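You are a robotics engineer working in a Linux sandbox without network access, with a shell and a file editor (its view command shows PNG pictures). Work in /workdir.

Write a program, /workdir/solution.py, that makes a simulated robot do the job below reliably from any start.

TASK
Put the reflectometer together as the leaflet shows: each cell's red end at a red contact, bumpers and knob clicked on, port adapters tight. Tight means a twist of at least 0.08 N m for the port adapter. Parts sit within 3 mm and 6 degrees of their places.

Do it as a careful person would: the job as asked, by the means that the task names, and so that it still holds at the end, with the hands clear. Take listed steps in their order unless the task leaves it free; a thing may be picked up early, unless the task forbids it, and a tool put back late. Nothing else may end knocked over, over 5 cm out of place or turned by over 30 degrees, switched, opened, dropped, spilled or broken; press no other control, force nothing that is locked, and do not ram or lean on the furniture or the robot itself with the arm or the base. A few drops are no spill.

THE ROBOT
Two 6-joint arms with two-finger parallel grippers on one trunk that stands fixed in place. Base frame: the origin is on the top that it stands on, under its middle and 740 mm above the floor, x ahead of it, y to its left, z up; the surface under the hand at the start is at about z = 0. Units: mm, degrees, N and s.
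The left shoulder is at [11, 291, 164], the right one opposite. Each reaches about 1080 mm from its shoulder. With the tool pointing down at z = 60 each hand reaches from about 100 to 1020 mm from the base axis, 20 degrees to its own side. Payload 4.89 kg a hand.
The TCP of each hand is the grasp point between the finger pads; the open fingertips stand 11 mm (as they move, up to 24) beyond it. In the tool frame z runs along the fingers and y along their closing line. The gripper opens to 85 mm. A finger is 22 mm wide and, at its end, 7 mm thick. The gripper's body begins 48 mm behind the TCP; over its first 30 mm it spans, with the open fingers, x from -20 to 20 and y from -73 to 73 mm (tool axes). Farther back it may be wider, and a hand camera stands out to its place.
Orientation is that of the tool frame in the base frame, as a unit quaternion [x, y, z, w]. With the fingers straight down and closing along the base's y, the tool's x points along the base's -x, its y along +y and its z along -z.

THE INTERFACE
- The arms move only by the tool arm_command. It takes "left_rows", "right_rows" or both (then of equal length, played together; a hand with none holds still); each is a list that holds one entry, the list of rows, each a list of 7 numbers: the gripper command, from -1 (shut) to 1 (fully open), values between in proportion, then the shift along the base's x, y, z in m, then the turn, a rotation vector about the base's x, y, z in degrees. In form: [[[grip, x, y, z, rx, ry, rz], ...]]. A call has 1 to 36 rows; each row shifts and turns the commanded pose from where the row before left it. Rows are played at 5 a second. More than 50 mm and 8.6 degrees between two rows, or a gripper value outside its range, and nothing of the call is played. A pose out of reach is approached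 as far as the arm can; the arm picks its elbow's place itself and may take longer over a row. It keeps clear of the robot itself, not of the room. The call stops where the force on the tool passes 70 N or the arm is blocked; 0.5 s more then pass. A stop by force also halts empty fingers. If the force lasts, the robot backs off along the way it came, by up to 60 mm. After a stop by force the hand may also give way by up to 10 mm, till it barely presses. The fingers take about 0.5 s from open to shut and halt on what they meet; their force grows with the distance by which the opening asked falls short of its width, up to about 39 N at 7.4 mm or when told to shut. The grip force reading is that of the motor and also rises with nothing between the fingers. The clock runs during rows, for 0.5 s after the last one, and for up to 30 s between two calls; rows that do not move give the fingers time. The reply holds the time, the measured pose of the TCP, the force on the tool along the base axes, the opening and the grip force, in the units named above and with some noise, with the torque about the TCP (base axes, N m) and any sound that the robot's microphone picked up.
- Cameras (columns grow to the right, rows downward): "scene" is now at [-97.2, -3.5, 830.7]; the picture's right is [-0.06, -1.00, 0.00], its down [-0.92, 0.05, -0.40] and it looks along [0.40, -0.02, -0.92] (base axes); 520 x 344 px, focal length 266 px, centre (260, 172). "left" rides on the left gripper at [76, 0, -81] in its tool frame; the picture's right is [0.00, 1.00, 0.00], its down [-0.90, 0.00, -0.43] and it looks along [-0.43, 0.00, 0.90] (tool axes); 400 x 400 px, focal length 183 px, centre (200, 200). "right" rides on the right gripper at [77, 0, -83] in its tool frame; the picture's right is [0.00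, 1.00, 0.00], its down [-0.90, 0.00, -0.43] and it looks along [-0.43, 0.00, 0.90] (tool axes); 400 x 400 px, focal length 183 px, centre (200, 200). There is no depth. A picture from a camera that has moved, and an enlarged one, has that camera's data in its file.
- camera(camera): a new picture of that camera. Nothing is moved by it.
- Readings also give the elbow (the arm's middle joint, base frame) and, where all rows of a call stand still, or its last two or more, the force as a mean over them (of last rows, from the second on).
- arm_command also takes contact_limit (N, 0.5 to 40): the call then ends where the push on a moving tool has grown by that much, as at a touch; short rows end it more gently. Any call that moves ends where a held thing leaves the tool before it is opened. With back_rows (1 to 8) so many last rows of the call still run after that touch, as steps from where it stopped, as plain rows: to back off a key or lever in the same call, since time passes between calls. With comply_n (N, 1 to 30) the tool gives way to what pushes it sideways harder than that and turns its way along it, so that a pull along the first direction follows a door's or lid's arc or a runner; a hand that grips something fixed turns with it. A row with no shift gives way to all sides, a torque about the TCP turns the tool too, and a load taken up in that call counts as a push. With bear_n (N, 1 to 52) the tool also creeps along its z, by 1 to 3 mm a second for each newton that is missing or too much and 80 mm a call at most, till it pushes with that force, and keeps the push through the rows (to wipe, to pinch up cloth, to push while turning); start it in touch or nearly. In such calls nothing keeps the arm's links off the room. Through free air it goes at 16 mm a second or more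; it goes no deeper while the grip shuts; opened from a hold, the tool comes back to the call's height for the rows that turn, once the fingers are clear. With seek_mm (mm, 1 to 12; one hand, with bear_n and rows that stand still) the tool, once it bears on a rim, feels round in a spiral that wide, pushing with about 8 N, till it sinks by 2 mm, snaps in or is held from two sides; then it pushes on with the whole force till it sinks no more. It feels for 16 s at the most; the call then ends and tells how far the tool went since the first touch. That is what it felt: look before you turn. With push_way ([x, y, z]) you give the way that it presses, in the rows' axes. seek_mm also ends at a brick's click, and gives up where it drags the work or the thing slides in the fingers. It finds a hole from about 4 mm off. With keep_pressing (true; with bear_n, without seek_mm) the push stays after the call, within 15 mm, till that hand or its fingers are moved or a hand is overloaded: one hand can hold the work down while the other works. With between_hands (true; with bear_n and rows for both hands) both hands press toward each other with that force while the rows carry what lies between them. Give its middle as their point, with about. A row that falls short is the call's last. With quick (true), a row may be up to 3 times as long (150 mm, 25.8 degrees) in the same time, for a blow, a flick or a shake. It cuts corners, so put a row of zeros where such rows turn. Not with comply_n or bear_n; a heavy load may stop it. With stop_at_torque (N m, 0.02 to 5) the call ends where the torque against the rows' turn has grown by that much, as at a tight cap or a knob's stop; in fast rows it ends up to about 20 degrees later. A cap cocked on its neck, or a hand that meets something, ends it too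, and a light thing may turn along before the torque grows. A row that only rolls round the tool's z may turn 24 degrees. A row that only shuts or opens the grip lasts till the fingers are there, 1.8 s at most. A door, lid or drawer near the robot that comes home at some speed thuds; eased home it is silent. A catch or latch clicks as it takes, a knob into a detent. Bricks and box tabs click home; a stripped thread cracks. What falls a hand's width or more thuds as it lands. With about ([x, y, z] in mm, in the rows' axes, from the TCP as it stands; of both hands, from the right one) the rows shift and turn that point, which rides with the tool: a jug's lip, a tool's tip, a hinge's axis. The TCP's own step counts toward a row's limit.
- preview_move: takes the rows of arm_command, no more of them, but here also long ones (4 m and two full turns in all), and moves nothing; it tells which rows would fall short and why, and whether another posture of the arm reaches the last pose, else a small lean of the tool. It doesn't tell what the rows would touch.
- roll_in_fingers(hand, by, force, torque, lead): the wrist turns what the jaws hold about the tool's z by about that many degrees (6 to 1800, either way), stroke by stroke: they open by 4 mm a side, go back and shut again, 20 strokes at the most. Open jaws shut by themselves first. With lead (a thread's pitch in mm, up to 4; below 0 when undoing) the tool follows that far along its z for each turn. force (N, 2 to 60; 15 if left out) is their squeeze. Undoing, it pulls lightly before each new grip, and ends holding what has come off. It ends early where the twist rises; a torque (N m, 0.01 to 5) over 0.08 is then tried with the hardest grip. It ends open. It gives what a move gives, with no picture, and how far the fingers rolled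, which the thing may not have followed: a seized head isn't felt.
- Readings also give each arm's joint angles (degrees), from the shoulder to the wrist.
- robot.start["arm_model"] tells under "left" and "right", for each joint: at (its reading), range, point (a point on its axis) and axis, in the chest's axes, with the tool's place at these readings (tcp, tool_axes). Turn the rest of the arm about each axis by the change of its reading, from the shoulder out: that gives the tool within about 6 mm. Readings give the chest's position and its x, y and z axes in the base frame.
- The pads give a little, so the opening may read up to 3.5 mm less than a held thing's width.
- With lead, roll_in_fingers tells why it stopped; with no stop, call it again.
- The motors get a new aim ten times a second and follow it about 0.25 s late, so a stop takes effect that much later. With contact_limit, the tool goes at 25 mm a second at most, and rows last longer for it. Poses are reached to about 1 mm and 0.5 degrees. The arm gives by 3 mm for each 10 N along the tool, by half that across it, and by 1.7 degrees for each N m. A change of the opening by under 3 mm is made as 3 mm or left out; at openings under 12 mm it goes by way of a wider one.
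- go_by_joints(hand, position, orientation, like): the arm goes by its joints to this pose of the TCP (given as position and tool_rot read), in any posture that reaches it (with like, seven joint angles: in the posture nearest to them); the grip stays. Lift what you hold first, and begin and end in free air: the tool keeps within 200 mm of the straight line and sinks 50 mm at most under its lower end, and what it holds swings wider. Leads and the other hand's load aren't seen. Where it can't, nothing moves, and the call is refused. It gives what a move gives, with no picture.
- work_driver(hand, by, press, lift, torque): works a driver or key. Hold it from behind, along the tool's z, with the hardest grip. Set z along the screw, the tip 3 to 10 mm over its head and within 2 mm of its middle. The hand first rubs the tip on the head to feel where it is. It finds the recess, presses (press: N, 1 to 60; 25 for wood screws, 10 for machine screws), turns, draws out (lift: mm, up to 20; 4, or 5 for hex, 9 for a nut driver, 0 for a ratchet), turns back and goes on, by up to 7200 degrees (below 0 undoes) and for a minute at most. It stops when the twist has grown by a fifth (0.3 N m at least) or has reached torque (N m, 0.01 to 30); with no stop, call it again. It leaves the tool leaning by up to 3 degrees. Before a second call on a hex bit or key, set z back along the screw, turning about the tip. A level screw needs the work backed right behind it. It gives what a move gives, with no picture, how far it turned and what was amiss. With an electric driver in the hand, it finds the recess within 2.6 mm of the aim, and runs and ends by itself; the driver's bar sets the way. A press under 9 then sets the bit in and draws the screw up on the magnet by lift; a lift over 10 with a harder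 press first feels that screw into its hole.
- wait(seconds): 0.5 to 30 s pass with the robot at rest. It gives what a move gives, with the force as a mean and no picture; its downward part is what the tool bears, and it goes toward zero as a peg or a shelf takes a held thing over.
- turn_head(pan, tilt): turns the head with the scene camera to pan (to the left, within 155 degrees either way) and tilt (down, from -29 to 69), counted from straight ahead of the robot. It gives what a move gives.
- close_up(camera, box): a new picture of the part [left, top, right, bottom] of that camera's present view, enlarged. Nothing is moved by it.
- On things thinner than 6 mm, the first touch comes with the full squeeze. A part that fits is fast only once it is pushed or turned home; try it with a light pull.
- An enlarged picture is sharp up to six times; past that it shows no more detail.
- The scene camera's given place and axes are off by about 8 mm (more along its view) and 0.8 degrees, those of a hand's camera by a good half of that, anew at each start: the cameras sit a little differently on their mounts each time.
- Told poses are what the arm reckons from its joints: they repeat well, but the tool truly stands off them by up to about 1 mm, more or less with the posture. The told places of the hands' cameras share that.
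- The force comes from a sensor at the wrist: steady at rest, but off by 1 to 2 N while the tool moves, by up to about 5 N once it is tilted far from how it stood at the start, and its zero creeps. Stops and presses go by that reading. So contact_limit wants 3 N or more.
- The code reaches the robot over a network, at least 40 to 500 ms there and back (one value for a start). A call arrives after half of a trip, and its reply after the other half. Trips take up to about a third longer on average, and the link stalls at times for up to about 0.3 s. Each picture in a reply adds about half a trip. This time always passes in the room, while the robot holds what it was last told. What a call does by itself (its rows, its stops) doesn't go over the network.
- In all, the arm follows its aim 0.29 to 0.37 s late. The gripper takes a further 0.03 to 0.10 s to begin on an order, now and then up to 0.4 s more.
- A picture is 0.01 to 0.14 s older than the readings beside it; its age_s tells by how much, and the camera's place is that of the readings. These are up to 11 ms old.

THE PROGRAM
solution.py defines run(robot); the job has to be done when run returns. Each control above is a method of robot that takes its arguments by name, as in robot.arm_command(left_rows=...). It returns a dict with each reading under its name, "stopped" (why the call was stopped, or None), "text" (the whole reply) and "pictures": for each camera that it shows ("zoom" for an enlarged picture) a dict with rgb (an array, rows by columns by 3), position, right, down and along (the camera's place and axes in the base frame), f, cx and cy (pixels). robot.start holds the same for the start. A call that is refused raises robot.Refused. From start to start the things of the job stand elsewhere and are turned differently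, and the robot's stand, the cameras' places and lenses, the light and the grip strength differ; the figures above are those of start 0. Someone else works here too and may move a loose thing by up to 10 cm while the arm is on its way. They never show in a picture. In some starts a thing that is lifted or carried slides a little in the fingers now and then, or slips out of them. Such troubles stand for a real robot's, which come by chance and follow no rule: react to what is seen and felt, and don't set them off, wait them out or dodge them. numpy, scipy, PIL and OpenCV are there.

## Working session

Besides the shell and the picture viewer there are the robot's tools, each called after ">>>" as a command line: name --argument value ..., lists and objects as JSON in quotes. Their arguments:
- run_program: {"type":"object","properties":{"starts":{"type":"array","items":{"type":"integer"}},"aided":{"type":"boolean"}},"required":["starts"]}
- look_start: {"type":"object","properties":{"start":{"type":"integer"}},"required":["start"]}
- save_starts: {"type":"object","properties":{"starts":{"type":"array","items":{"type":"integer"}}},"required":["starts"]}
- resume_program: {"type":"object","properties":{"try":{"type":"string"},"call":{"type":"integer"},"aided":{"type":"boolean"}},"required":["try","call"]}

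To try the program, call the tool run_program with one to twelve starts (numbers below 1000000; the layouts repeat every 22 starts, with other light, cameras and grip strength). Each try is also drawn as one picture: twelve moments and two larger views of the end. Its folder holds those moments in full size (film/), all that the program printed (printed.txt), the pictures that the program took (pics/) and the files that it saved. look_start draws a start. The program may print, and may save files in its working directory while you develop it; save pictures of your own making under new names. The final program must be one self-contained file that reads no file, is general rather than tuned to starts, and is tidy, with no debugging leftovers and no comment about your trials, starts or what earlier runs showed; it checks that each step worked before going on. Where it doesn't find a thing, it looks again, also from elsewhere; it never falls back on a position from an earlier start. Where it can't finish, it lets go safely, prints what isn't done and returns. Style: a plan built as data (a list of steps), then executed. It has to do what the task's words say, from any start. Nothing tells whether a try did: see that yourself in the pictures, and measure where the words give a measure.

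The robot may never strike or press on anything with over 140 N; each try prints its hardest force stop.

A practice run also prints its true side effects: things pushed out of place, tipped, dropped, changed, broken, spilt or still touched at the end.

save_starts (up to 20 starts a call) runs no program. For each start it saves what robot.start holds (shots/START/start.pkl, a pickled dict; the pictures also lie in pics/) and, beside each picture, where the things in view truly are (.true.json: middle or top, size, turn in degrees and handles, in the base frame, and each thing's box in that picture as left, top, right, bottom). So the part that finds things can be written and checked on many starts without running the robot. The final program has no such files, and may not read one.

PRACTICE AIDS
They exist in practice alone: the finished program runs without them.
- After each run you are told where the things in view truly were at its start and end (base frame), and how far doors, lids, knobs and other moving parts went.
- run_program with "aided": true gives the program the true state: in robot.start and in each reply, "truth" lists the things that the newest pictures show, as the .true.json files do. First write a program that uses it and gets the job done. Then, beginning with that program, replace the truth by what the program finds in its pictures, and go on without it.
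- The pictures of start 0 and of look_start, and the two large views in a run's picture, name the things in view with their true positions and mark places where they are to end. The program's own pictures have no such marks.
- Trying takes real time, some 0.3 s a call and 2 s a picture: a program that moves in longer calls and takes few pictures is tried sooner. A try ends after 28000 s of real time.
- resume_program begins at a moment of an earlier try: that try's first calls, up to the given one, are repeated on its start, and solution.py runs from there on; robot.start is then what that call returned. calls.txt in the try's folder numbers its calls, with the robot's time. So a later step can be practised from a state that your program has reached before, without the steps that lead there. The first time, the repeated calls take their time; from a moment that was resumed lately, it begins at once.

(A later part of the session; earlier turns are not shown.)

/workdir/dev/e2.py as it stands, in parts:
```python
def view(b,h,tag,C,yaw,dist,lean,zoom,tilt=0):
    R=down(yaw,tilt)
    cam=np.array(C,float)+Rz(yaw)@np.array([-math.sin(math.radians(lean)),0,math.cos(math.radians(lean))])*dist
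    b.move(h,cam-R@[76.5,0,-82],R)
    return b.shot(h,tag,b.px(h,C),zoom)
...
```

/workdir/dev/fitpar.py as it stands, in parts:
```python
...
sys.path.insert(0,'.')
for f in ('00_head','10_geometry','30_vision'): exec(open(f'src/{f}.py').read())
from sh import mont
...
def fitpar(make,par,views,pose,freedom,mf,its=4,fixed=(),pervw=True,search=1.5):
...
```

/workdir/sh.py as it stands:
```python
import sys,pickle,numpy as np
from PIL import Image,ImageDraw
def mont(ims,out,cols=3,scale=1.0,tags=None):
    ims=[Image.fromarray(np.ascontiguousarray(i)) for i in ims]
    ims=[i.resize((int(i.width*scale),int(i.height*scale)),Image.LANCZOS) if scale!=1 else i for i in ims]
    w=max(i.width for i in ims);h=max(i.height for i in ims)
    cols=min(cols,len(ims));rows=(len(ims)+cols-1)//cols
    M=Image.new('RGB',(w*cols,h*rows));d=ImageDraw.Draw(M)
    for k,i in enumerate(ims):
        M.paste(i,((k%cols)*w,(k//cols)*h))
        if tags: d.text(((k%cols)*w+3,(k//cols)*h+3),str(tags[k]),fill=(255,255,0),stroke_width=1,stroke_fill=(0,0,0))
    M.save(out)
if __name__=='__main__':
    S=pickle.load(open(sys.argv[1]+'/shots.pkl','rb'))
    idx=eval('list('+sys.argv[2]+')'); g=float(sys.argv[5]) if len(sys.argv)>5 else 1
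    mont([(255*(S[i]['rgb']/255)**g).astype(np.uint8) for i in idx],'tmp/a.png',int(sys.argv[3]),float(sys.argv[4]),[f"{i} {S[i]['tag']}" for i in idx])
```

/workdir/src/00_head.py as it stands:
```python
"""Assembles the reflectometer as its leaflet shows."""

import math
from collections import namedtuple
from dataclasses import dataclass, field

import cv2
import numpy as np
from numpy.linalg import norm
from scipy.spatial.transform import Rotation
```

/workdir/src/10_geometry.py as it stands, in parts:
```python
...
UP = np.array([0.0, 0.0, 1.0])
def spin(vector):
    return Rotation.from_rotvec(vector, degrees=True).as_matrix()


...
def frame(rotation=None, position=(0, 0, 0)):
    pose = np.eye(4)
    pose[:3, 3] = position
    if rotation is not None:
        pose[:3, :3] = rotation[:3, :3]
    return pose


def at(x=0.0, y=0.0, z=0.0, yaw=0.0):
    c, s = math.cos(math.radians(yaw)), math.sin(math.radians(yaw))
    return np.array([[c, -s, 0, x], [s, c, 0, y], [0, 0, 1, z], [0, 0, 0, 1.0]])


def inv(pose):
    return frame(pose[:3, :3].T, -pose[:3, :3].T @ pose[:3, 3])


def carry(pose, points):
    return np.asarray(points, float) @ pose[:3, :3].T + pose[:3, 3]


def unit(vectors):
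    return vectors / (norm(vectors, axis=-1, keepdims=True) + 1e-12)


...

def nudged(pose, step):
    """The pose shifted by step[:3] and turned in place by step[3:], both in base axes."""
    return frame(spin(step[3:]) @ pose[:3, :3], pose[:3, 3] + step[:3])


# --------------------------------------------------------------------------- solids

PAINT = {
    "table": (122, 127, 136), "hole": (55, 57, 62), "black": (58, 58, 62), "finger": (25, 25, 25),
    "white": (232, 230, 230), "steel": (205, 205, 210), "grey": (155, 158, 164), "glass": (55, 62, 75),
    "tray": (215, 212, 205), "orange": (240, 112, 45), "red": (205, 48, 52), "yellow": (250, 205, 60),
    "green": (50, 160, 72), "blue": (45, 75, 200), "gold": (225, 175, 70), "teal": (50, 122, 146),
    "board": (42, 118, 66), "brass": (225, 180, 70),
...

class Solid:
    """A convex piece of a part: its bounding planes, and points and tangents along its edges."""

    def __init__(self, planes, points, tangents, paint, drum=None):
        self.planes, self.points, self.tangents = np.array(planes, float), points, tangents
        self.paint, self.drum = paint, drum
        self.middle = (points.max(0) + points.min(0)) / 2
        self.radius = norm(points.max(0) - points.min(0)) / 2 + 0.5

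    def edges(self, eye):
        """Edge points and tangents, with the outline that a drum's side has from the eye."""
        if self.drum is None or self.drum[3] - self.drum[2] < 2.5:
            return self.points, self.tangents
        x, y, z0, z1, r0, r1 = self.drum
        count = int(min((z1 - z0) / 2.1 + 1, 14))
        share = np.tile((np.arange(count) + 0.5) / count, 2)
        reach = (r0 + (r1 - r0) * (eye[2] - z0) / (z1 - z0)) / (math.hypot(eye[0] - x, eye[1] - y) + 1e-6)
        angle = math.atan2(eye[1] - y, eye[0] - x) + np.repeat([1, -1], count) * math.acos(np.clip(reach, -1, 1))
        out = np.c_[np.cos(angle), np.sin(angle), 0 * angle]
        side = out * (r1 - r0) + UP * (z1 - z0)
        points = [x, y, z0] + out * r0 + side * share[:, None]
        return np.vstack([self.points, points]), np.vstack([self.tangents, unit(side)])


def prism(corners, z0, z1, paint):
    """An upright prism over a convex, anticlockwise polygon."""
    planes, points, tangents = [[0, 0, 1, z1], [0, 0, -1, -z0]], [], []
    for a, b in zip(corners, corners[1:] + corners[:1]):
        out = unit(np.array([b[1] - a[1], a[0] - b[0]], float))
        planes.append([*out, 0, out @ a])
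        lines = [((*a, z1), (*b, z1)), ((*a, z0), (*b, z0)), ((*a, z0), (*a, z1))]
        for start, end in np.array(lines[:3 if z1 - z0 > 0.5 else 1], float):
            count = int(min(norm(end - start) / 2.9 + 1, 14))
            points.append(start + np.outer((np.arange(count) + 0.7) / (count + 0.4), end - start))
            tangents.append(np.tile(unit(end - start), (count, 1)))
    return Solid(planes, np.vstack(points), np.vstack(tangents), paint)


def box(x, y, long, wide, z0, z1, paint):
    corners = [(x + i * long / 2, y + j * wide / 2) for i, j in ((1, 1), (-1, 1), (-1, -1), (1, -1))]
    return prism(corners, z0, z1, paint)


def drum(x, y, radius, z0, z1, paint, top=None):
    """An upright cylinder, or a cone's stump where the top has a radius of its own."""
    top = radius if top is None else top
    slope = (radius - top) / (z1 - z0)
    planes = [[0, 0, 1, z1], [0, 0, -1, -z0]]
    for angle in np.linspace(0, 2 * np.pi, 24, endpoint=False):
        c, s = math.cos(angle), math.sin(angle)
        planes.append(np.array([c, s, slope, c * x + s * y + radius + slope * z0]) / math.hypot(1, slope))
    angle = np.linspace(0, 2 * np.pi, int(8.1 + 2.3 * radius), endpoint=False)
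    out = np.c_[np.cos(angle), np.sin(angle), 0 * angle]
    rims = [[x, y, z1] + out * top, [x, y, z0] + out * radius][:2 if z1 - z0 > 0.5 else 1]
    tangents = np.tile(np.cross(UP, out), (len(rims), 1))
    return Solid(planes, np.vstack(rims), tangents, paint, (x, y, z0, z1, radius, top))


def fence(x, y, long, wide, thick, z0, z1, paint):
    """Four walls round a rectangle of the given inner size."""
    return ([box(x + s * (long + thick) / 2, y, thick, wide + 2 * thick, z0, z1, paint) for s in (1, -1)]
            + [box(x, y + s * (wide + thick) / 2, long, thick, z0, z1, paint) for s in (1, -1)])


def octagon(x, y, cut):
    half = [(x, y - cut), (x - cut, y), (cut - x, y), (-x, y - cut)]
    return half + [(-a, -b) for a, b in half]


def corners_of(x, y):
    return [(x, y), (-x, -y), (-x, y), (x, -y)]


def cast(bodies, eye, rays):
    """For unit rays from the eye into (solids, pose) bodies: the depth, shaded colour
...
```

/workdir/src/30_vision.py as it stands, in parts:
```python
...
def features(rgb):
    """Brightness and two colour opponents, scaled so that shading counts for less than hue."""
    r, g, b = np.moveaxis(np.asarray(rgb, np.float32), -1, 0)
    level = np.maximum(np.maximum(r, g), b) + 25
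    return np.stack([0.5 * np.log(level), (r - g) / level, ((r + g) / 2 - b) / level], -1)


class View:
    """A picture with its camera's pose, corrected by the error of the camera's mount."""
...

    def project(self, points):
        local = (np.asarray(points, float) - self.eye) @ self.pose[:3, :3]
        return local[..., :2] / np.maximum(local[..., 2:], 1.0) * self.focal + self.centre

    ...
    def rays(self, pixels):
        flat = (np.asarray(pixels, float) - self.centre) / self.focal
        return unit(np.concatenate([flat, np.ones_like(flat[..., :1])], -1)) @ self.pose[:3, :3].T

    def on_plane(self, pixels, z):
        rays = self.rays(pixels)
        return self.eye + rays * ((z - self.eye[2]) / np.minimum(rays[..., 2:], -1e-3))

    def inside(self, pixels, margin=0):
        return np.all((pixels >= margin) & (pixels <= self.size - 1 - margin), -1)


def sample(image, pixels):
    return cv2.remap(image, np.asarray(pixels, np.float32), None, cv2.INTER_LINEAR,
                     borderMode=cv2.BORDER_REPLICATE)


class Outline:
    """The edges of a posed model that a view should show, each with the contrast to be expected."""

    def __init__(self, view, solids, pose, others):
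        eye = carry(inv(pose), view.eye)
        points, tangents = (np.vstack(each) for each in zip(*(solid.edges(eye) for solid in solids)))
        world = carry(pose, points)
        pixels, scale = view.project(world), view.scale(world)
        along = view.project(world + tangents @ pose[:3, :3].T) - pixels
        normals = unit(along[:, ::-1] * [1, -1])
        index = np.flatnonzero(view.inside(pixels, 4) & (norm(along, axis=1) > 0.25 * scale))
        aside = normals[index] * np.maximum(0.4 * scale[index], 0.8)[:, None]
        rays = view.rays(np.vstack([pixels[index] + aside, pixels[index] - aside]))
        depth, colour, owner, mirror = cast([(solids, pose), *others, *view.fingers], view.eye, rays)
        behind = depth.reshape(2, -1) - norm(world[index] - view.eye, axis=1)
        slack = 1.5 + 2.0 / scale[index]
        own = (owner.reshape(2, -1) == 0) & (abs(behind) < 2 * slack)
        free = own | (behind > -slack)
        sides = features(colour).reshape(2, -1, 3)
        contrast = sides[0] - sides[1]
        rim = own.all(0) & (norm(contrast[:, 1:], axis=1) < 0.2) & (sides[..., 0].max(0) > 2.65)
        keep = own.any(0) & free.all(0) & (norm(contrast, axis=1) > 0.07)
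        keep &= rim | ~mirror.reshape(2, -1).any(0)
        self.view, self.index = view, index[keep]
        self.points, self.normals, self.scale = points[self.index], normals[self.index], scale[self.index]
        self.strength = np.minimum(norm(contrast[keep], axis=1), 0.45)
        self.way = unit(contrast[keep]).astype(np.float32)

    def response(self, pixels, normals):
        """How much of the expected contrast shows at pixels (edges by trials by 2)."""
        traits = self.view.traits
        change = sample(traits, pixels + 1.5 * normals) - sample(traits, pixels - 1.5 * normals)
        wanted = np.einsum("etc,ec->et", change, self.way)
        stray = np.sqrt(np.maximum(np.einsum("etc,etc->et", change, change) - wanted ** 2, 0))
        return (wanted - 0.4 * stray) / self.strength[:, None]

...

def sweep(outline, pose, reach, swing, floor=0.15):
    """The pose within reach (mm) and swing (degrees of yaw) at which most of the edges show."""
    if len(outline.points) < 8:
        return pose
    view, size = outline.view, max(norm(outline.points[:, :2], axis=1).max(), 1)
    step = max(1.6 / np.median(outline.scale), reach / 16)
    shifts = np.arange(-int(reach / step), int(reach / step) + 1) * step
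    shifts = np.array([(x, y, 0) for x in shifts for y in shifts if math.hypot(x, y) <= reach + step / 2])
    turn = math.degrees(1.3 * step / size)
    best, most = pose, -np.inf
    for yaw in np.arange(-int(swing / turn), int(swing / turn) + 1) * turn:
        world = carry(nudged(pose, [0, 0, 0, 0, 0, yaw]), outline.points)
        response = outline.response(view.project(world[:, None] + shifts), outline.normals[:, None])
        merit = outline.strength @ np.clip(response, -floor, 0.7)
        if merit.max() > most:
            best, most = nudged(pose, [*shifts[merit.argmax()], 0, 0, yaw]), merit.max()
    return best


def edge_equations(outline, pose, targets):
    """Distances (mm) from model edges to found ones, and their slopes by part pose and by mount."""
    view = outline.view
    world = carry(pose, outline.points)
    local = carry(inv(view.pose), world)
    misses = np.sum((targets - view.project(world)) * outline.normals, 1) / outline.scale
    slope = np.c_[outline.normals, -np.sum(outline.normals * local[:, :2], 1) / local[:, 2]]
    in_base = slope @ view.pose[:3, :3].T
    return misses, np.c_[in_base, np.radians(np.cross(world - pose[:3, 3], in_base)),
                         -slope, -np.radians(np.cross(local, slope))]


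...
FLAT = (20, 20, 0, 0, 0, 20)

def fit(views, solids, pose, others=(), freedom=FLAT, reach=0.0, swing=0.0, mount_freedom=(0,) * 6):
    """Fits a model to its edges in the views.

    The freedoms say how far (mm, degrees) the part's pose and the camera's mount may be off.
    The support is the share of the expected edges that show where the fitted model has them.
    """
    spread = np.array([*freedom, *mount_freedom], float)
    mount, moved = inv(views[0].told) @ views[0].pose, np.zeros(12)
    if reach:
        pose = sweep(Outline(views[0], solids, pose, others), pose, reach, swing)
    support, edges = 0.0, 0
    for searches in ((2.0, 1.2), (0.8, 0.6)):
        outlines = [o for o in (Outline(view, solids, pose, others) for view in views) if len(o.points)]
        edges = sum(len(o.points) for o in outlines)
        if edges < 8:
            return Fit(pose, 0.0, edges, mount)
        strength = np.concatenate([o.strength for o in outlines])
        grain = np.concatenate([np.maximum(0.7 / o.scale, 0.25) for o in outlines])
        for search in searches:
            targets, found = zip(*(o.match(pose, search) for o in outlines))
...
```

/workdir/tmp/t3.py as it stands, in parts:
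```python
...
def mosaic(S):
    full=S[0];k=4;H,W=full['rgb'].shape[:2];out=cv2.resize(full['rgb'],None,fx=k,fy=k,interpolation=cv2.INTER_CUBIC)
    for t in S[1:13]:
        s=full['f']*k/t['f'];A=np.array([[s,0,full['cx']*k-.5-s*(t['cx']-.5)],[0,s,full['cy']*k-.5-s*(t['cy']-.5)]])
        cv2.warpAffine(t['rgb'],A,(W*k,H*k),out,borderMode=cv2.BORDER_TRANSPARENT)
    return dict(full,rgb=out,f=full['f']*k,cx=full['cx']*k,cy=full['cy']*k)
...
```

View /workdir/tmp/a.png

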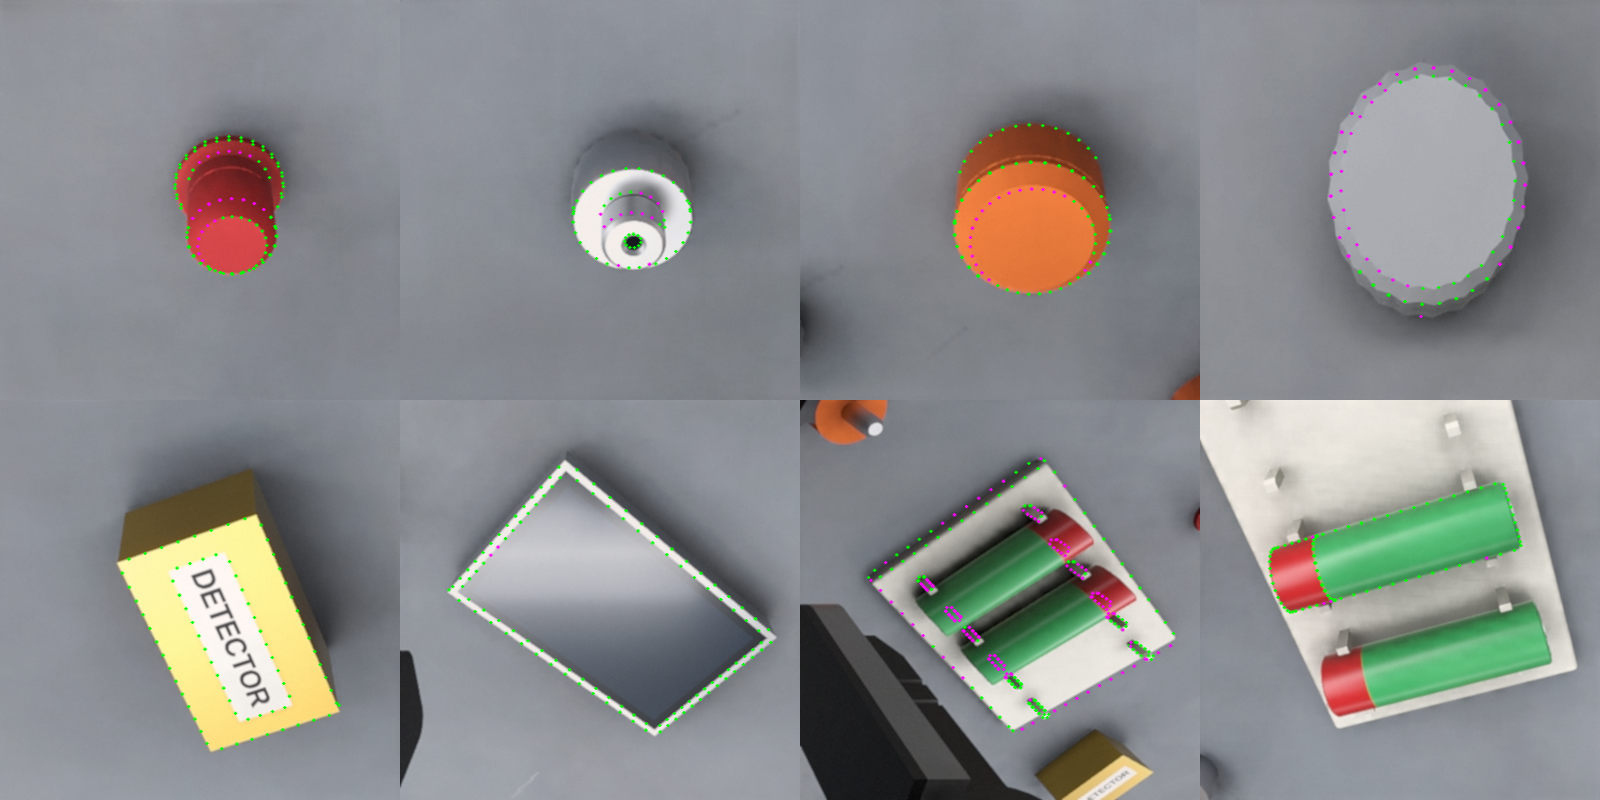

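```bash
cd /workdir; python3 - <<'E'
s=open('src/10_geometry.py').read()
a=s.index('def nudged');b=s.index('# --------------------------------------------------------------------------- solids')
s=s[:a]+'''def shifted(pose, shift):
    return frame(pose, pose[:3, 3] + shift)


def nudged(pose, step):
    """The pose shifted by step[:3] and turned by step[3:], both in its own axes."""
    return pose @ frame(spin(step[3:]), step[:3])


'''+s[b:]
a=s.index('class Solid');b=s.index('def prism')
s=s[:a]+'''class Solid:
    """A convex piece of a part: its bounding planes, and points and tangents along its edges."""

    def __init__(self, planes, points, tangents, paint, drum=None):
        self.planes, self.points, self.tangents = np.array(planes, float), points, tangents
        self.paint, self.drum = paint, drum
        self.middle = (points.max(0) + points.min(0)) / 2
        self.radius = norm(points - self.middle, axis=1).max() * 1.1 + 0.5

    def moved(self, pose):
        normals = self.planes[:, :3] @ pose[:3, :3].T
        return Solid(np.c_[normals, self.planes[:, 3] + normals @ pose[:3, 3]], carry(pose, self.points),
                     self.tangents @ pose[:3, :3].T, self.paint, self.drum and (pose @ self.drum[0], *self.drum[1:]))

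    def edges(self, eye):
        """Edge points and tangents, with the outline that a drum's side has from the eye."""
        if self.drum is None or self.drum[1] < 2.5:
            return self.points, self.tangents
        foot, height, r0, r1 = self.drum
        x, y, z = carry(inv(foot), eye)
        count = int(min(height / 2.1 + 1, 14))
        share = np.tile((np.arange(count) + 0.5) / count, 2)
        graze = math.acos(np.clip((r0 + (r1 - r0) * z / height) / (math.hypot(x, y) + 1e-6), -1, 1))
        angle = math.atan2(y, x) + np.repeat([graze, -graze], count)
        out = np.c_[np.cos(angle), np.sin(angle), 0 * angle]
        side = out * (r1 - r0) + UP * height
        return (np.vstack([self.points, carry(foot, out * r0 + side * share[:, None])]),
                np.vstack([self.tangents, unit(side) @ foot[:3, :3].T]))

    def cloud(self):
        """Points on the edges and all over the first face, which is the top."""
        normal, across = self.planes[0, :3], unit(np.cross(self.planes[0, :3], self.planes[2, :3]))
        axes = np.array([across, np.cross(normal, across)])
        spans = [np.linspace(a.min() + 0.01, a.max() - 0.01, int(min(np.ptp(a) / 3.5, 50)) + 2)
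                 for a in axes @ self.points.T]
        grid = np.stack(np.meshgrid(*spans), -1).reshape(-1, 2) @ axes + normal * self.planes[0, 3]
        return np.vstack([self.points, grid[np.all(grid @ self.planes[:, :3].T < self.planes[:, 3] + 0.01, 1)]])


'''+s[b:]
s=s.replace("(x, y, z0, z1, radius, top))","(at(x, y, z0), z1 - z0, radius, top))")
s=s.replace('''def fence(''','''def patch(x, y, long, wide, z, paint):
    return box(x, y, long, wide, z, z + 0.05, paint)


def disc(x, y, radius, z, paint):
    return drum(x, y, radius, z, z + 0.05, paint)


def fence(''')
s=s.replace('"gold": (225, 175, 70), ','')
open('src/10_geometry.py','w').write(s)

s=open('src/30_vision.py').read()
a=s.index('def sweep');b=s.index('def edge_equations')
s=s[:a]+'''def sweep(view, solids, pose, others, reach, swing=0.0, rise=0.0):
    """The pose within reach (mm), swing (degrees of yaw) and rise (mm) at which most edges show."""
    scale = float(view.scale(pose[:3, 3]))
    step = max(1.6 / scale, reach / 12)
    outline = Outline(view.shrunk(step * scale / 1.6), solids, pose, others, most=240)
    if len(outline.points) < 8:
        return pose
    size = max(norm(outline.points, axis=1).max(), 1)
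    toward = (view.eye - pose[:3, 3]) / max(view.eye[2] - pose[2, 3], 50)

    def steps(limit, stride):
        return np.arange(-int(limit / stride), int(limit / stride) + 1) * stride

    shifts = np.array([(x, y, 0) for x in steps(reach, step) for y in steps(reach, step)
                       if math.hypot(x, y) <= reach + step / 2])
    best, most = pose, -np.inf
    for lift in steps(rise, 1.3 * step / size * (view.eye[2] - pose[2, 3])):
        for yaw in steps(swing, math.degrees(1.3 * step / size)):
            trial = frame(at(yaw=yaw) @ pose, pose[:3, 3] + lift * toward)
            pixels = outline.view.project(carry(trial, outline.points)[:, None] + shifts)
            merit = outline.strength @ np.clip(outline.response(pixels, outline.normals[:, None]), -0.15, 0.7)
            if merit.max() > most:
                best, most = shifted(trial, shifts[merit.argmax()]), merit.max()
    return best


'''+s[b:]
s=s.replace('''    in_base = slope @ view.pose[:3, :3].T
    return misses, np.c_[in_base, np.radians(np.cross(world - pose[:3, 3], in_base)),
                         -slope, -np.radians(np.cross(local, slope))]''','''    own = slope @ view.pose[:3, :3].T @ pose[:3, :3]
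    return misses, np.c_[own, np.radians(np.cross(outline.points, own)),
                         -slope, -np.radians(np.cross(local, slope))]''')
s=s.replace("freedom=FLAT, reach=0.0, swing=0.0, mount_freedom","freedom=FLAT, reach=2.0, mount_freedom")
s=s.replace('''    if reach:
        pose = sweep(Outline(views[0], solids, pose, others), pose, reach, swing)
''','')
s=s.replace("((2.0, 1.2), (0.8, 0.6))","((reach, 0.6 * reach), (0.4 * reach, 0.6))")
s=s.replace("def __init__(self, view, solids, pose, others):","def __init__(self, view, solids, pose, others, most=1500):")
s=s.replace('''        self.view, self.index = view, index[keep]
''','''        keep &= np.cumsum(keep) % (keep.sum() // most + 1) == 0
        self.view, self.index = view, index[keep]
''')
s=s.replace('''    def project(self''','''    def shrunk(self, factor):
        if factor < 1.2:
            return self
        small = copy.copy(self)
        small.rgb = cv2.resize(self.rgb, None, fx=1 / factor, fy=1 / factor, interpolation=cv2.INTER_AREA)
        small.focal, small.centre = self.focal / factor, (self.centre + 0.5) / factor - 0.5
        small.size = np.array(small.rgb.shape[1::-1])
        small.traits = features(cv2.GaussianBlur(small.rgb, (0, 0), 0.8))
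        return small

    def project(self''')
s+='''
def likeness(view, solids, pose, others):
    """The share of a posed model's visible surface that has the hue which the model gives it."""
    pixels = view.project(carry(pose, np.vstack([solid.points for solid in solids])))
    grid = np.stack(np.meshgrid(*np.linspace(pixels.min(0), pixels.max(0), 22).T), -1).reshape(-1, 2)
    grid = grid[view.inside(grid)]
    _, colour, owner, mirror = cast([(solids, pose), *others, *view.fingers], view.eye, view.rays(grid))
    own = (owner == 0) & ~mirror
    if own.sum() < 20:
        return 0.0
    seen, expected = sample(view.traits, grid[None, own])[0, :, 1:], features(colour[own])[:, 1:]
    return float(np.mean(norm(seen - expected, axis=1) < 0.14 + 0.4 * norm(expected, axis=1)))

'''
open('src/30_vision.py','w').write(s)
s=open('src/00_head.py').read().replace("import math","import copy\nimport itertools\nimport math")
open('src/00_head.py','w').write(s)
E
cat > src/20_parts.py <<'E'
# --------------------------------------------------------------------------- the parts

# Where the fingertips go in a part's frame, the yaw of the hand there, the width held and a penalty.
Grip = namedtuple("Grip", "x y z yaw width cost", defaults=[0.0])


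class Kind:
    """A kind of thing: its model with the origin under its middle, its colour and its grips.

    It looks the same after each turn by period degrees; 0 means that it is round.
    """

    def __init__(self, name, solids, tint, period, grips=(), count=1):
        self.name, self.solids, self.tint, self.period = name, solids, tint, period
        self.grips, self.count = grips, count
        self.cloud = np.vstack([solid.cloud() for solid in solids])
        self.size = np.ptp(self.cloud, axis=0)
        self.radius = norm(self.cloud[:, :2], axis=1).max()
        self.turns = np.array([name != "cell", 1, period > 0], float)

    def freedom(self, shift, turn):
        return (*shift, *(self.turns * turn))


POSTS = corners_of(98, 56)
BAYS = [(-66, 1), (-34, -1), (-2, 1)]
KEYS = {"green": (36, -6), "yellow": (64, -6), "blue": (36, -33), "red": (64, -33)}
PORTS = [(-56, 40), (-16, 40)]
SHAFT = (50, 27)


def back_shell():
    outer, inner = octagon(98, 56, 18), octagon(95, 53, 16.8)
    solids = [prism(inner, 0, 3, "black")]
    solids += [prism([outer[i - 1], outer[i], inner[i], inner[i - 1]], 0, 27, "black") for i in range(8)]
    for x, y in POSTS:
        solids += [drum(x, y, 12, 0, 27, "orange"), drum(x, y, 3, 27, 43, "steel"),
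                   drum(x, y, 3, 43, 44, "steel", 2.3)]
    for x, y in corners_of(72, 44):
        solids += [drum(x, y, 4, 3, 24, "black"), drum(x, y, 1.7, 24, 31, "brass", 1.1)]
    for x, red in BAYS:
        solids += [box(x, 35.2 * red, 14, 4, 3, 20, "red"), box(x, -35.2 * red, 14, 4, 3, 20, "steel"),
                   patch(x, 22.6 * red, 7, 1.9, 3, "white"), patch(x, 22.6 * red, 1.9, 7, 3, "white"),
                   patch(x, -19.4 * red, 6.6, 3.3, 3, "white")]
        solids += [box(x + a, b, 3, 3, 3, 13, "black") for a, b in corners_of(11.1, 24)]
    return solids + fence(34, 0, 27, 61, 2.4, 3, 8, "grey") + fence(72, 0, 23, 39, 2.4, 3, 8, "grey")


def keypad_board():
    solids = [box(0, 0, 160, 100, 0, 2, "board"), *fence(-32, -4, 88.8, 56.8, 2.4, 2, 5, "white"),
              box(*SHAFT, 16, 16, 2, 11, "steel"), drum(*SHAFT, 2.3, 11, 26.4, "brass"),
              box(7, 41, 30, 14, 2, 12, "steel")]
    solids += [disc(x, y, 2.6, 2, "hole") for x, y in corners_of(72, 44)]
    solids += [disc(*KEYS[colour], 10, 2, colour) for colour in ("green", "yellow", "red")]
    for x, y in KEYS.values():
        solids += [drum(x, y, 2.5, 2, 7, "white"), drum(x, y, 2.5, 7, 8, "white", 1.8)]
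    chips = [(-44, 39, 14, 12), (-24, 39, 10, 10), (-50, -42, 14, 8), (-28, -42, 10, 8), (-8, -42, 14, 8)]
    return solids + [box(*chip, 2, 3.2, "black") for chip in chips]


def front_shell():
    solids = [prism(octagon(98, 56, 18.5), 0, 13, "teal"), patch(-32, -4, 82, 50, 13, "hole"),
              disc(*SHAFT, 4.2, 13, "hole"), box(-36, 40.5, 66, 21, 13, 22, "teal")]
    for x, y in POSTS:
        solids += [drum(x, y, 10.8, 0, 6, "teal"), disc(x, y, 4, 6, "hole")]
    solids += [disc(x, y, 8, 13, "hole") for x, y in KEYS.values()]
    return solids + [drum(x, y, 3.1, 22, 28, "steel") for x, y in PORTS]


def cell():
    lying = frame(spin([0, 90, 0]), (0, 0, 9))
    return [solid.moved(lying) for solid in (drum(0, 0, 9, -32, 19.5, "green"), drum(0, 0, 9, 19.5, 31.5, "red"),
                                             drum(0, 0, 7, -32.5, -32, "steel"), drum(0, 0, 3, 31.5, 32.5, "steel"))]


def key_cap(colour):
    solids = [drum(0, 0, 9, 0, 2, colour), drum(0, 0, 7, 2, 16.8, colour), drum(0, 0, 7, 16.8, 19, colour, 5.3)]
    return Kind(colour + " key cap", solids, colour, 0, [Grip(0, 0, 6, 0, 14)])


def cell_tray():
    pegs = [box(x + a, b, 3, 3, 6, 16, "tray") for x in (-38, 0, 38) for a, b in corners_of(11.3, 24)]
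    return [box(0, 0, 126, 80, 0, 6, "tray"), *pegs]


BACK = Kind("back shell", back_shell(), "orange", 360)
CELL = Kind("cell", cell(), "green", 360, [Grip(x, 0, 3, 0, 18, abs(x) / 4) for x in (0, 7, -7)], 3)
LASER = Kind("laser module", [box(0, 0, 60, 26, 0, 17, "steel")], "pale", 180,
             [Grip(0, 0, 7, 0, 26), Grip(0, 0, 7, 90, 60, 1)])
DETECTOR = Kind("detector module", [box(0, 0, 38, 22, 0, 17, "brass"), patch(0, 0, 30, 9, 17, "white")],
                "yellow", 180, [Grip(0, 0, 7, 0, 22), Grip(0, 0, 7, 90, 38)])
BOARD = Kind("keypad board", keypad_board(), "green", 360, [Grip(4, 41, 4.5, 0, 14)])
DISPLAY = Kind("display module", [box(0, 0, 88, 56, 0, 11, "steel"), patch(0, 0, 84, 52, 11, "glass")],
               "pale", 180, [Grip(0, 0, 4.5, 0, 56)])
CAPS = {colour: key_cap(colour) for colour in KEYS}
FRONT = Kind("front shell", front_shell(), "teal", 360, [Grip(-13, 40.5, 14.3, 0, 21)])
BUMPER = Kind("corner bumper", [drum(0, 0, 12, 0, 13, "orange"), drum(0, 0, 12, 13, 16, "orange", 9.5)],
              "orange", 0, [Grip(0, 0, 3, 0, 24)], 4)
ADAPTER = Kind("port adapter", [drum(0, 0, 9.5, 0, 12, "steel"), drum(0, 0, 5, 12, 18, "steel"),
                                drum(0, 0, 5, 18, 19, "steel", 4.2), disc(0, 0, 1.4, 19, "finger")],
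               "pale", 0, [Grip(0, 0, 3, 0, 19.5)], 2)
KNOB = Kind("jog knob", [drum(0, 0, 11.7, 0, 12.5, "grey"), drum(0, 0, 11.7, 12.5, 14.5, "grey", 10.2)],
            "pale", 0, [Grip(0, 0, 3, 0, 23.5)])
TRAY = Kind("cell tray", cell_tray(), "bright", 180)
STAND = Kind("board stand", [box(0, 0, 120, 72, 0, 4, "tray"), box(55, 0, 10, 72, 4, 16, "tray"),
                             box(-55, 0, 10, 72, 4, 16, "tray")], "bright", 180)
LEAFLET = Kind("leaflet", [box(161, 0, 322, 420, 0, 3, "tray").moved(frame(spin([0, -55, 0])))], "bright", 360)
KINDS = [LEAFLET, BACK, FRONT, BOARD, CELL, TRAY, STAND, DETECTOR, DISPLAY, LASER, *CAPS.values(),
         BUMPER, ADAPTER, KNOB]

E
cat > src/40_survey.py <<'E'
# --------------------------------------------------------------------------- finding things

WORK_AREA = np.array([[-70, -680], [730, 680]])
HUES = {"red": (-18, 9, 0.5), "orange": (9, 31, 0.5), "yellow": (33, 68, 0.28), "green": (90, 165, 0.25),
        "teal": (172, 208, 0.38), "blue": (212, 250, 0.5)}


@dataclass(eq=False)
class Thing:
    kind: Kind
    pose: np.ndarray
    fitted: bool = False

    @property
    def body(self):
        return self.kind.solids, self.pose

    @property
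    def cloud(self):
        return carry(self.pose, self.kind.cloud)

    @property
    def middle(self):
        return carry(self.pose, UP * self.kind.size[2] / 2)


def white_balance(view):
    """The gains that give the bench its nominal colour in a view that shows much of it."""
    grid = np.stack(np.meshgrid(*np.linspace([0, 0], view.size - 1, 70).T), -1).reshape(-1, 2)
    ground = view.on_plane(grid, 0)
    colours = sample(view.rgb, grid[None, (abs(ground[:, 0] - 280) < 220) & (abs(ground[:, 1]) < 450)])[0] + 1
    colours = colours[np.ptp(colours, axis=1) < 0.35 * colours.max(1)]
    low, high = np.percentile(colours[:, 1], [55, 80])
    return np.array(PAINT["table"]) / np.median(colours[(colours[:, 1] >= low) & (colours[:, 1] <= high)], axis=0)


class Chart:
    """A view redrawn as from straight above, a pixel to the mm, and the coloured patches in it."""

    def __init__(self, view, area, z=12.0):
        self.view, self.corner, self.z = view, np.array(area[0], int), z
        x, y = np.meshgrid(*(np.arange(int(a), int(b)) for a, b in zip(*area)))
        pixels = view.project(np.stack([x, y, np.full(x.shape, z)], -1))
        self.valid = view.inside(pixels)
        rgb = cv2.GaussianBlur(sample(view.rgb, pixels), (0, 0), 0.7)
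        self.hue, self.saturation, self.value = cv2.split(cv2.cvtColor(rgb, cv2.COLOR_RGB2HSV))

    def masks(self, tint):
        if tint in HUES:
            low, high, least = HUES[tint]
            return [((self.hue - low) % 360 < high - low) & (self.saturation > least) & (self.value > 45)]
        grey = self.saturation < 0.3
        if tint == "bright":
            return [grey & (self.value > level) for level in (165, 195)]
        ground = cv2.medianBlur(np.clip(self.value / 1.5, 0, 255).astype(np.uint8), 61) * 1.5 + 1
        ratio = self.value / ground
        return [grey & (ratio > 1.3), (ratio > 1.15) | (ratio < 0.7), grey & ((ratio > 1.08) | (ratio < 0.8))]

    def patches(self, tint, trim=0):
        """The middle, yaw, length and width of each patch of a tint, less what is thinner than trim."""
        for mask in self.masks(tint):
            mask = cv2.morphologyEx((mask & self.valid).astype(np.uint8), cv2.MORPH_CLOSE, np.ones((3, 3)))
            if trim:
                mask = cv2.morphologyEx(mask, cv2.MORPH_OPEN, np.ones((trim, trim)))
            for contour in cv2.findContours(mask, cv2.RETR_LIST, cv2.CHAIN_APPROX_SIMPLE)[0]:
                middle, sides, yaw = cv2.minAreaRect(contour)
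                if min(sides) >= 5 and cv2.contourArea(contour, True) <= 0:
                    yield np.array([*(self.corner + middle), self.z]), yaw + 90 * (sides[1] > sides[0]), \
                        max(sides), min(sides)

    def guesses(self, kind):
        """Rough poses of what might be things of a kind, each with how far off it may be."""
        patches = list(self.patches(kind.tint))
        if kind is LEAFLET:
            pixels = [self.view.project(middle) for middle, _, long, wide in patches if long > 300 and wide > 40]
            return [(at(x - 70, y), 110, 10) for x, y, _ in (self.view.on_plane(p, 0) for p in pixels)]
        if kind is BACK:
            posts = [middle for middle, _, long, _ in patches if 15 < long < 50]
            slant = math.degrees(math.atan2(*POSTS[0][::-1]))
            return [(at(*(a + b)[:2] / 2, 0, math.degrees(math.atan2(*(b - a)[1::-1])) + turn), 12, 3)
                    for a, b in itertools.combinations(posts, 2) if abs(norm(b - a) / norm(POSTS[0]) - 2.03) < 0.15
                    for turn in (slant, -slant, 180 + slant, 180 - slant)]
        guesses = []
        for middle, yaw, long, wide in patches + list(self.patches(kind.tint, 5)):
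            fits = 0.6 * kind.size[0] < long < 1.15 * kind.size[0] + 22 and 0.4 * kind.size[1] < wide < kind.size[1] + 26
            if fits and all(norm(middle[:2] - pose[:2, 3]) > 3 for pose, _, _ in guesses):
                swing = kind.period and min(500 / kind.radius, 90 if long < 1.4 * wide else 20)
                guesses += [(at(*middle[:2], 0, yaw + turn), 10 + kind.radius / 8, swing)
                            for turn in (0, 180)[:1 + (kind.period == 360)]]
        return guesses


def match(view, kind, pose, others, reach, swing=0.0, rise=0.0):
    """Fits a resting thing near a pose; gives its pose and how well the view bears it out."""
    big = kind.radius > 80
    pose = sweep(view, kind.solids, pose, others, reach, swing if kind.period else 0, rise)
    tilt = 6 if kind is BOARD else 0
    freedom = kind.freedom((20, 20, 10 if rise else 0), (tilt, tilt, 20))
    if big:
        pose = fit([view.shrunk(2)], kind.solids, pose, others, freedom, 5 + reach / 12).pose
    result = fit([view], kind.solids, pose, others, freedom)
    whole = len(Outline(view.unbounded(), kind.solids, result.pose, ()).points)
    seen = min(1.0, 2.5 * result.edges / max(whole, 1))
    return result.pose, seen * result.support * min(1.0, likeness(view, kind.solids, result.pose, others) / 0.7)


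def discover(view, things, kinds, area=WORK_AREA):
    """Adds to things those of the given kinds that the view shows and that are still missing."""
    chart = Chart(view, area)
    for kind in kinds:
        if sum(thing.kind is kind for thing in things) >= kind.count:
            continue
        others, found = [thing.body for thing in things], []
        for pose, reach, swing in chart.guesses(kind):
            ray = unit(pose[:3, 3] + UP * chart.z - view.eye)
            depth, _, owner, _ = cast(others, view.eye, ray[None])
            floor = 14.0 if kind is BOARD else 0.0
            if owner[0] >= 0 and kind.radius < 60:
                under = things[owner[0]].kind
                if under is LEAFLET or under.radius < 60 and not things[owner[0]].fitted:
                    continue
                floor = (view.eye + ray * depth[0])[2]
            pose = shifted(pose, ray * floor / ray[2])
            if kind is BACK and likeness(view, kind.solids, pose, others) < 0.5:
                continue
            rise = 25 if kind in (BACK, FRONT, BOARD) else 0
            found.append(match(view, kind, pose, others, reach, swing, rise))
        for pose, merit in sorted(found, key=lambda each: -each[1]):
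            same = [thing for thing in things if thing.kind is kind]
            if merit > 0.5 and len(same) < kind.count and all(norm((t.pose - pose)[:2, 3]) > 15 for t in same):
                things.append(Thing(kind, pose))

E
python3 - <<'E'
s=open('/workdir/src/30_vision.py').read()
s=s.replace('''    def project(self''','''    def unbounded(self):
        """The same camera with no edge to its picture and no fingers in it, to count what could show."""
        wide = copy.copy(self)
        wide.centre, wide.size, wide.fingers = self.centre + 1e4, self.size + 2e4, []
        return wide

    def project(self''')
open('/workdir/src/30_vision.py','w').write(s)
s=open('/workdir/dev/fitpar.py').read().replace("('00_head','10_geometry','30_vision')","('00_head','10_geometry','20_parts','30_vision','40_survey')")
open('/workdir/dev/fitpar.py','w').write(s)
E
cat > tmp/t4.py <<'E'
__name__='x'
exec(open('tmp/t3.py').read())
_m=match;LOGM=[]
def match(view,kind,*a,**k):
    r=_m(view,kind,*a,**k);LOGM.append((kind,r));return r
for s in eval(sys.argv[1]):
    S=pickle.load(open(f'runs/007_start{s}/shots.pkl','rb'));m=mosaic(S);v=View(m,np.eye(4));g=white_balance(v);v=View(m,np.eye(4),g)
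    T={}
    for p in S:
        for t in p['truth']: T[(t['name'],tuple(t['centre']))]=t
    things=[];t0=time.time();LOGM.clear();discover(v,things,KINDS)
    print('start',s,g,'%.1fs'%(time.time()-t0),len(LOGM))
    out=[]
    for k in KINDS:
        mine=[t for t in things if t.kind is k];o=[]
        for t in mine:
            c=[norm(np.array(x['centre'][:2])-t.pose[:2,3]) for x in T.values() if k.name in x['name']]
            o.append('%.2f/%s'%([r[1] for kk,r in LOGM if r[0] is t.pose][0],int(min(c)) if c else '-'))
        rest=[r[1] for kk,r in LOGM if kk is k and all(norm((t.pose-r[0])[:2,3])>15 or (k.period==360 and t.pose[:3,0]@r[0][:3,0]<0) for t in mine)]
        out.append(k.name[:5]+' '+','.join(o)+(' MISS' if len(mine)<k.count else '')+(' (%.2f)'%max(rest) if rest and max(rest)>.3 else ''))
    print('  '+'; '.join(out))
E
python3 tmp/t4.py "(1,24,26,5,6,29,8,31)"
```

```text
start 1 [1.15 1.21 1.31] 27.3s 451
  leafl  MISS; back  0.80/19 (0.42); front 0.61/21 (0.30); keypa 0.89/21; cell 0.87/19,0.82/18,0.77/20 (0.53); cell   MISS; board  MISS (0.36); detec 0.97/19; displ 0.51/23 (0.47); laser 0.96/20 (0.78); green 0.71/25; yello 0.66/24; blue  0.73/24; red k 0.71/29; corne 0.91/-,0.90/-,0.89/-,0.88/- (0.77); port  0.93/24,0.91/23 (0.39); jog k 0.71/28 (0.40)
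start 24 [1.03 1.04 1.07] 24.3s 443
  leafl  MISS; back  0.90/16 (0.46); front 0.85/12 (0.52); keypa 0.91/13; cell 0.99/16,0.97/14,0.94/14 (0.75); cell  0.88/- (0.38); board  MISS (0.33); detec 0.92/17; displ 1.00/15 (0.32); laser 1.00/17 (0.71); green 0.73/16; yello 0.72/14; blue  0.75/18; red k 0.71/16; corne 0.90/196,0.90/90,0.89/11,0.89/150 (0.76); port  0.98/16,0.97/14 (0.41); jog k 0.70/15 (0.36)
start 26 [0.78 0.82 0.87] 31.9s 419
  leafl  MISS; back  0.89/10 (0.45); front 0.85/9 (0.50); keypa 0.84/13; cell 0.93/13,0.92/13,0.89/12 (0.55); cell  0.71/-; board  MISS (0.36); detec  MISS; displ  MISS (0.44); laser 1.00/12 (0.85); green 0.75/16 (0.36); yello 0.79/13; blue  0.70/15; red k 0.72/16; corne 0.91/-,0.88/-,0.87/-,0.87/- (0.76); port  0.96/13,0.94/15 (0.51); jog k 0.67/14 (0.36)
start 5 [1.17 1.22 1.32] 24.2s 415
  leafl  MISS; back  0.90/5 (0.43); front 0.89/8 (0.55); keypa 0.88/6; cell 0.93/7,0.88/7,0.85/5 (0.56); cell  0.73/-; board  MISS (0.48); detec 0.99/4; displ 1.00/6 (0.39); laser 1.00/3 (0.67); green 0.74/6 (0.60); yello 0.74/3; blue  0.75/8; red k 0.76/5 (0.32); corne 0.92/52,0.92/254,0.91/7,0.90/9 (0.76); port  0.98/5,0.97/4 (0.42); jog k 0.63/3 (0.48)
start 6 [0.83 0.88 0.97] 25.8s 423
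  leafl  MISS; back  0.80/12 (0.39); front 0.82/16 (0.46); keypa 0.89/14; cell 0.80/14,0.76/11,0.76/9 (0.44); cell  0.85/-; board  MISS (0.49); detec  MISS; displ 0.95/8 (0.45); laser 0.91/7 (0.58); green 0.77/11; yello 0.78/9; blue   MISS; red k 0.72/14; corne 0.92/169,0.91/64,0.89/237,0.87/9 (0.78); port  0.96/9,0.95/12 (0.48); jog k 0.63/10 (0.45)
start 29 [1.15 1.17 1.26] 22.3s 403
  leafl  MISS; back  0.91/4 (0.44); front 0.83/2 (0.51); keypa 0.88/3; cell 0.90/3,0.79/6,0.78/12 (0.66); cell  0.59/- (0.36); board  MISS (0.33); detec 0.86/9; displ 0.64/0 (0.37); laser 0.86/14 (0.82); green 0.72/16; yello 0.73/11; blue  0.73/13; red k 0.76/7; corne 0.90/134,0.89/9,0.89/266,0.87/10 (0.80); port  0.99/10,0.98/14 (0.46); jog k 0.77/17 (0.45)
start 8 [0.85 0.9  1.04] 27.9s 416
  leafl  MISS; back  0.89/18 (0.45); front 0.87/17 (0.54); keypa 0.83/18; cell 0.97/18,0.97/18,0.92/17 (0.52); cell  0.71/-; board  MISS (0.46); detec  MISS (0.47); displ 1.00/17 (0.41); laser 1.00/19 (0.77); green 0.75/19 (0.32); yello 0.69/18; blue  0.83/19; red k 0.73/19; corne 0.91/17,0.89/18,0.77/76,0.74/56 (0.52); port  0.97/18,0.96/19 (0.42); jog k 0.75/20 (0.47)
start 31 [0.89 0.87 0.88] 30.5s 437
  leafl  MISS; back  0.86/13 (0.43); front 0.70/15 (0.45); keypa 0.84/14; cell 0.81/12,0.78/14,0.76/12 (0.49); cell  0.67/-; board  MISS (0.46); detec  MISS; displ 0.96/10 (0.46); laser 1.00/13 (0.90); green 0.76/12 (0.34); yello 0.71/11; blue   MISS; red k 0.81/13; corne 0.91/178,0.91/236,0.90/14,0.88/13 (0.79); port  0.92/10,0.90/10 (0.46); jog k 0.72/11 (0.42)
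```

```bash
cd /workdir; cat > tmp/t5.py <<'E'
__name__='x'
exec(open('tmp/t3.py').read())
ims=[];tags=[]
for s,P in ((26,(373,-211)),(6,(297,-557)),(8,(407,-293)),(31,(334,-460)),(26,(344,-50)),(1,(395,-25)),(29,(123,18)),(6,(173,-493)),(1,(279,-128)),(31,(200,-450))):
    S=pickle.load(open(f'runs/007_start{s}/shots.pkl','rb'));m=mosaic(S);v=View(m,np.eye(4));v=View(m,np.eye(4),white_balance(v))
    c=v.project([*P,10]).astype(int);ims.append(v.rgb[c[1]-70:c[1]+70,c[0]-70:c[0]+70].clip(0,255).astype(np.uint8));tags.append(s)
mont(ims,'tmp/a.png',5,2,tags)
ch=Chart(v,WORK_AREA);print([(p[0],round(p[2]),round(p[3])) for p in ch.patches('bright') if p[2]>100])
for g in ch.guesses(LEAFLET): print(g[0][:3,3],match(v,LEAFLET,g[0],[],*g[1:]))
E
python3 tmp/t5.py
```

```text
[(array([289. , 650.5,  12. ]), 136, 57), (array([ 248.58, -292.79,   12.  ]), 122, 79), (array([ 533.69, -484.76,   12.  ]), 359, 334), (array([ 318.57, -629.95,   12.  ]), 102, 83), (array([293., 651.,  12.]), 126, 56)]
[ 472.85 -491.84    0.  ] (array([[   1.  ,   -0.01,    0.  ,  517.6 ],
       [   0.01,    1.  ,    0.  , -393.26],
       [   0.  ,    0.  ,    1.  ,    0.  ],
       [   0.  ,    0.  ,    0.  ,    1.  ]]), 0.09550120731508441)
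```

View /workdir/tmp/a.png

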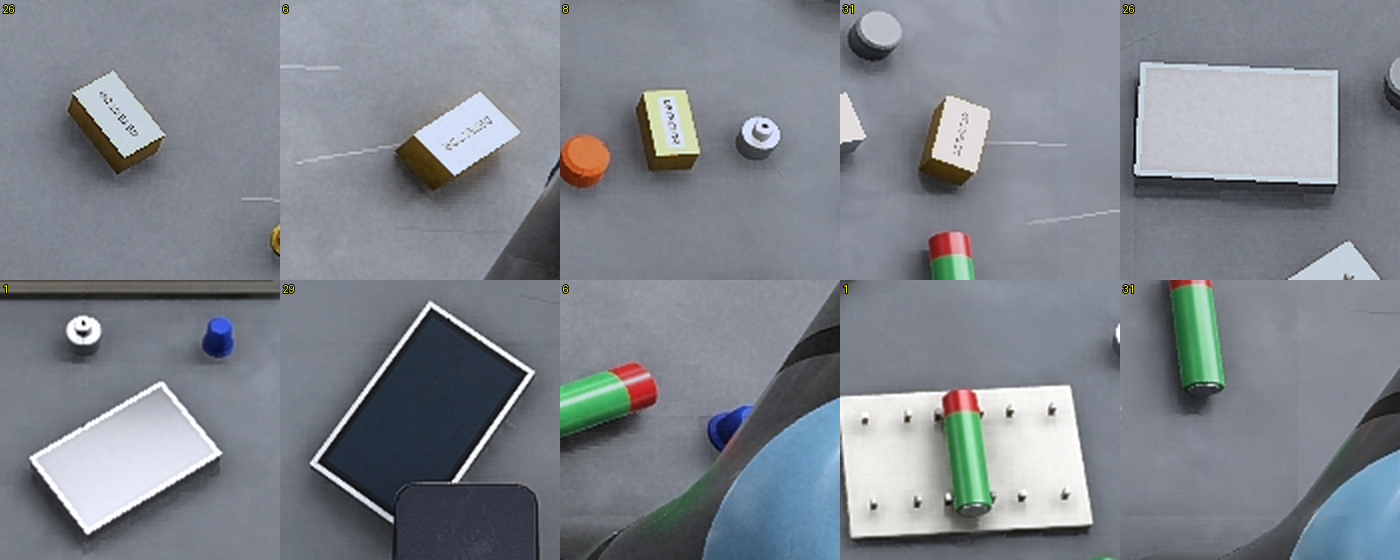

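```bash
cd /workdir; cat > tmp/t5.py <<'E'
__name__='x'
exec(open('tmp/t3.py').read())
ims=[];tags=[]
for s in (1,24,26,5,6,29,8,31):
    S=pickle.load(open(f'runs/007_start{s}/shots.pkl','rb'));m=mosaic(S);v=View(m,np.eye(4));v=View(m,np.eye(4),white_balance(v))
    x,y=np.meshgrid(np.arange(900,-70,-3.5),np.arange(680,-680,-3.5),indexing='ij')
    rgb=sample(cv2.GaussianBlur(v.rgb,(0,0),2),v.project(np.stack([x,y,0*x],-1)))
    w=(rgb[...,0]-rgb[...,2])/(rgb.max(2)+1)
    ims.append(cv2.applyColorMap(np.clip((w+.2)/.35*255,0,255).astype(np.uint8),cv2.COLORMAP_JET)[...,::-1]);tags.append(s)
mont(ims,'tmp/a.png',4,1,tags)
E
python3 tmp/t5.py
```

```text
(no output)
```

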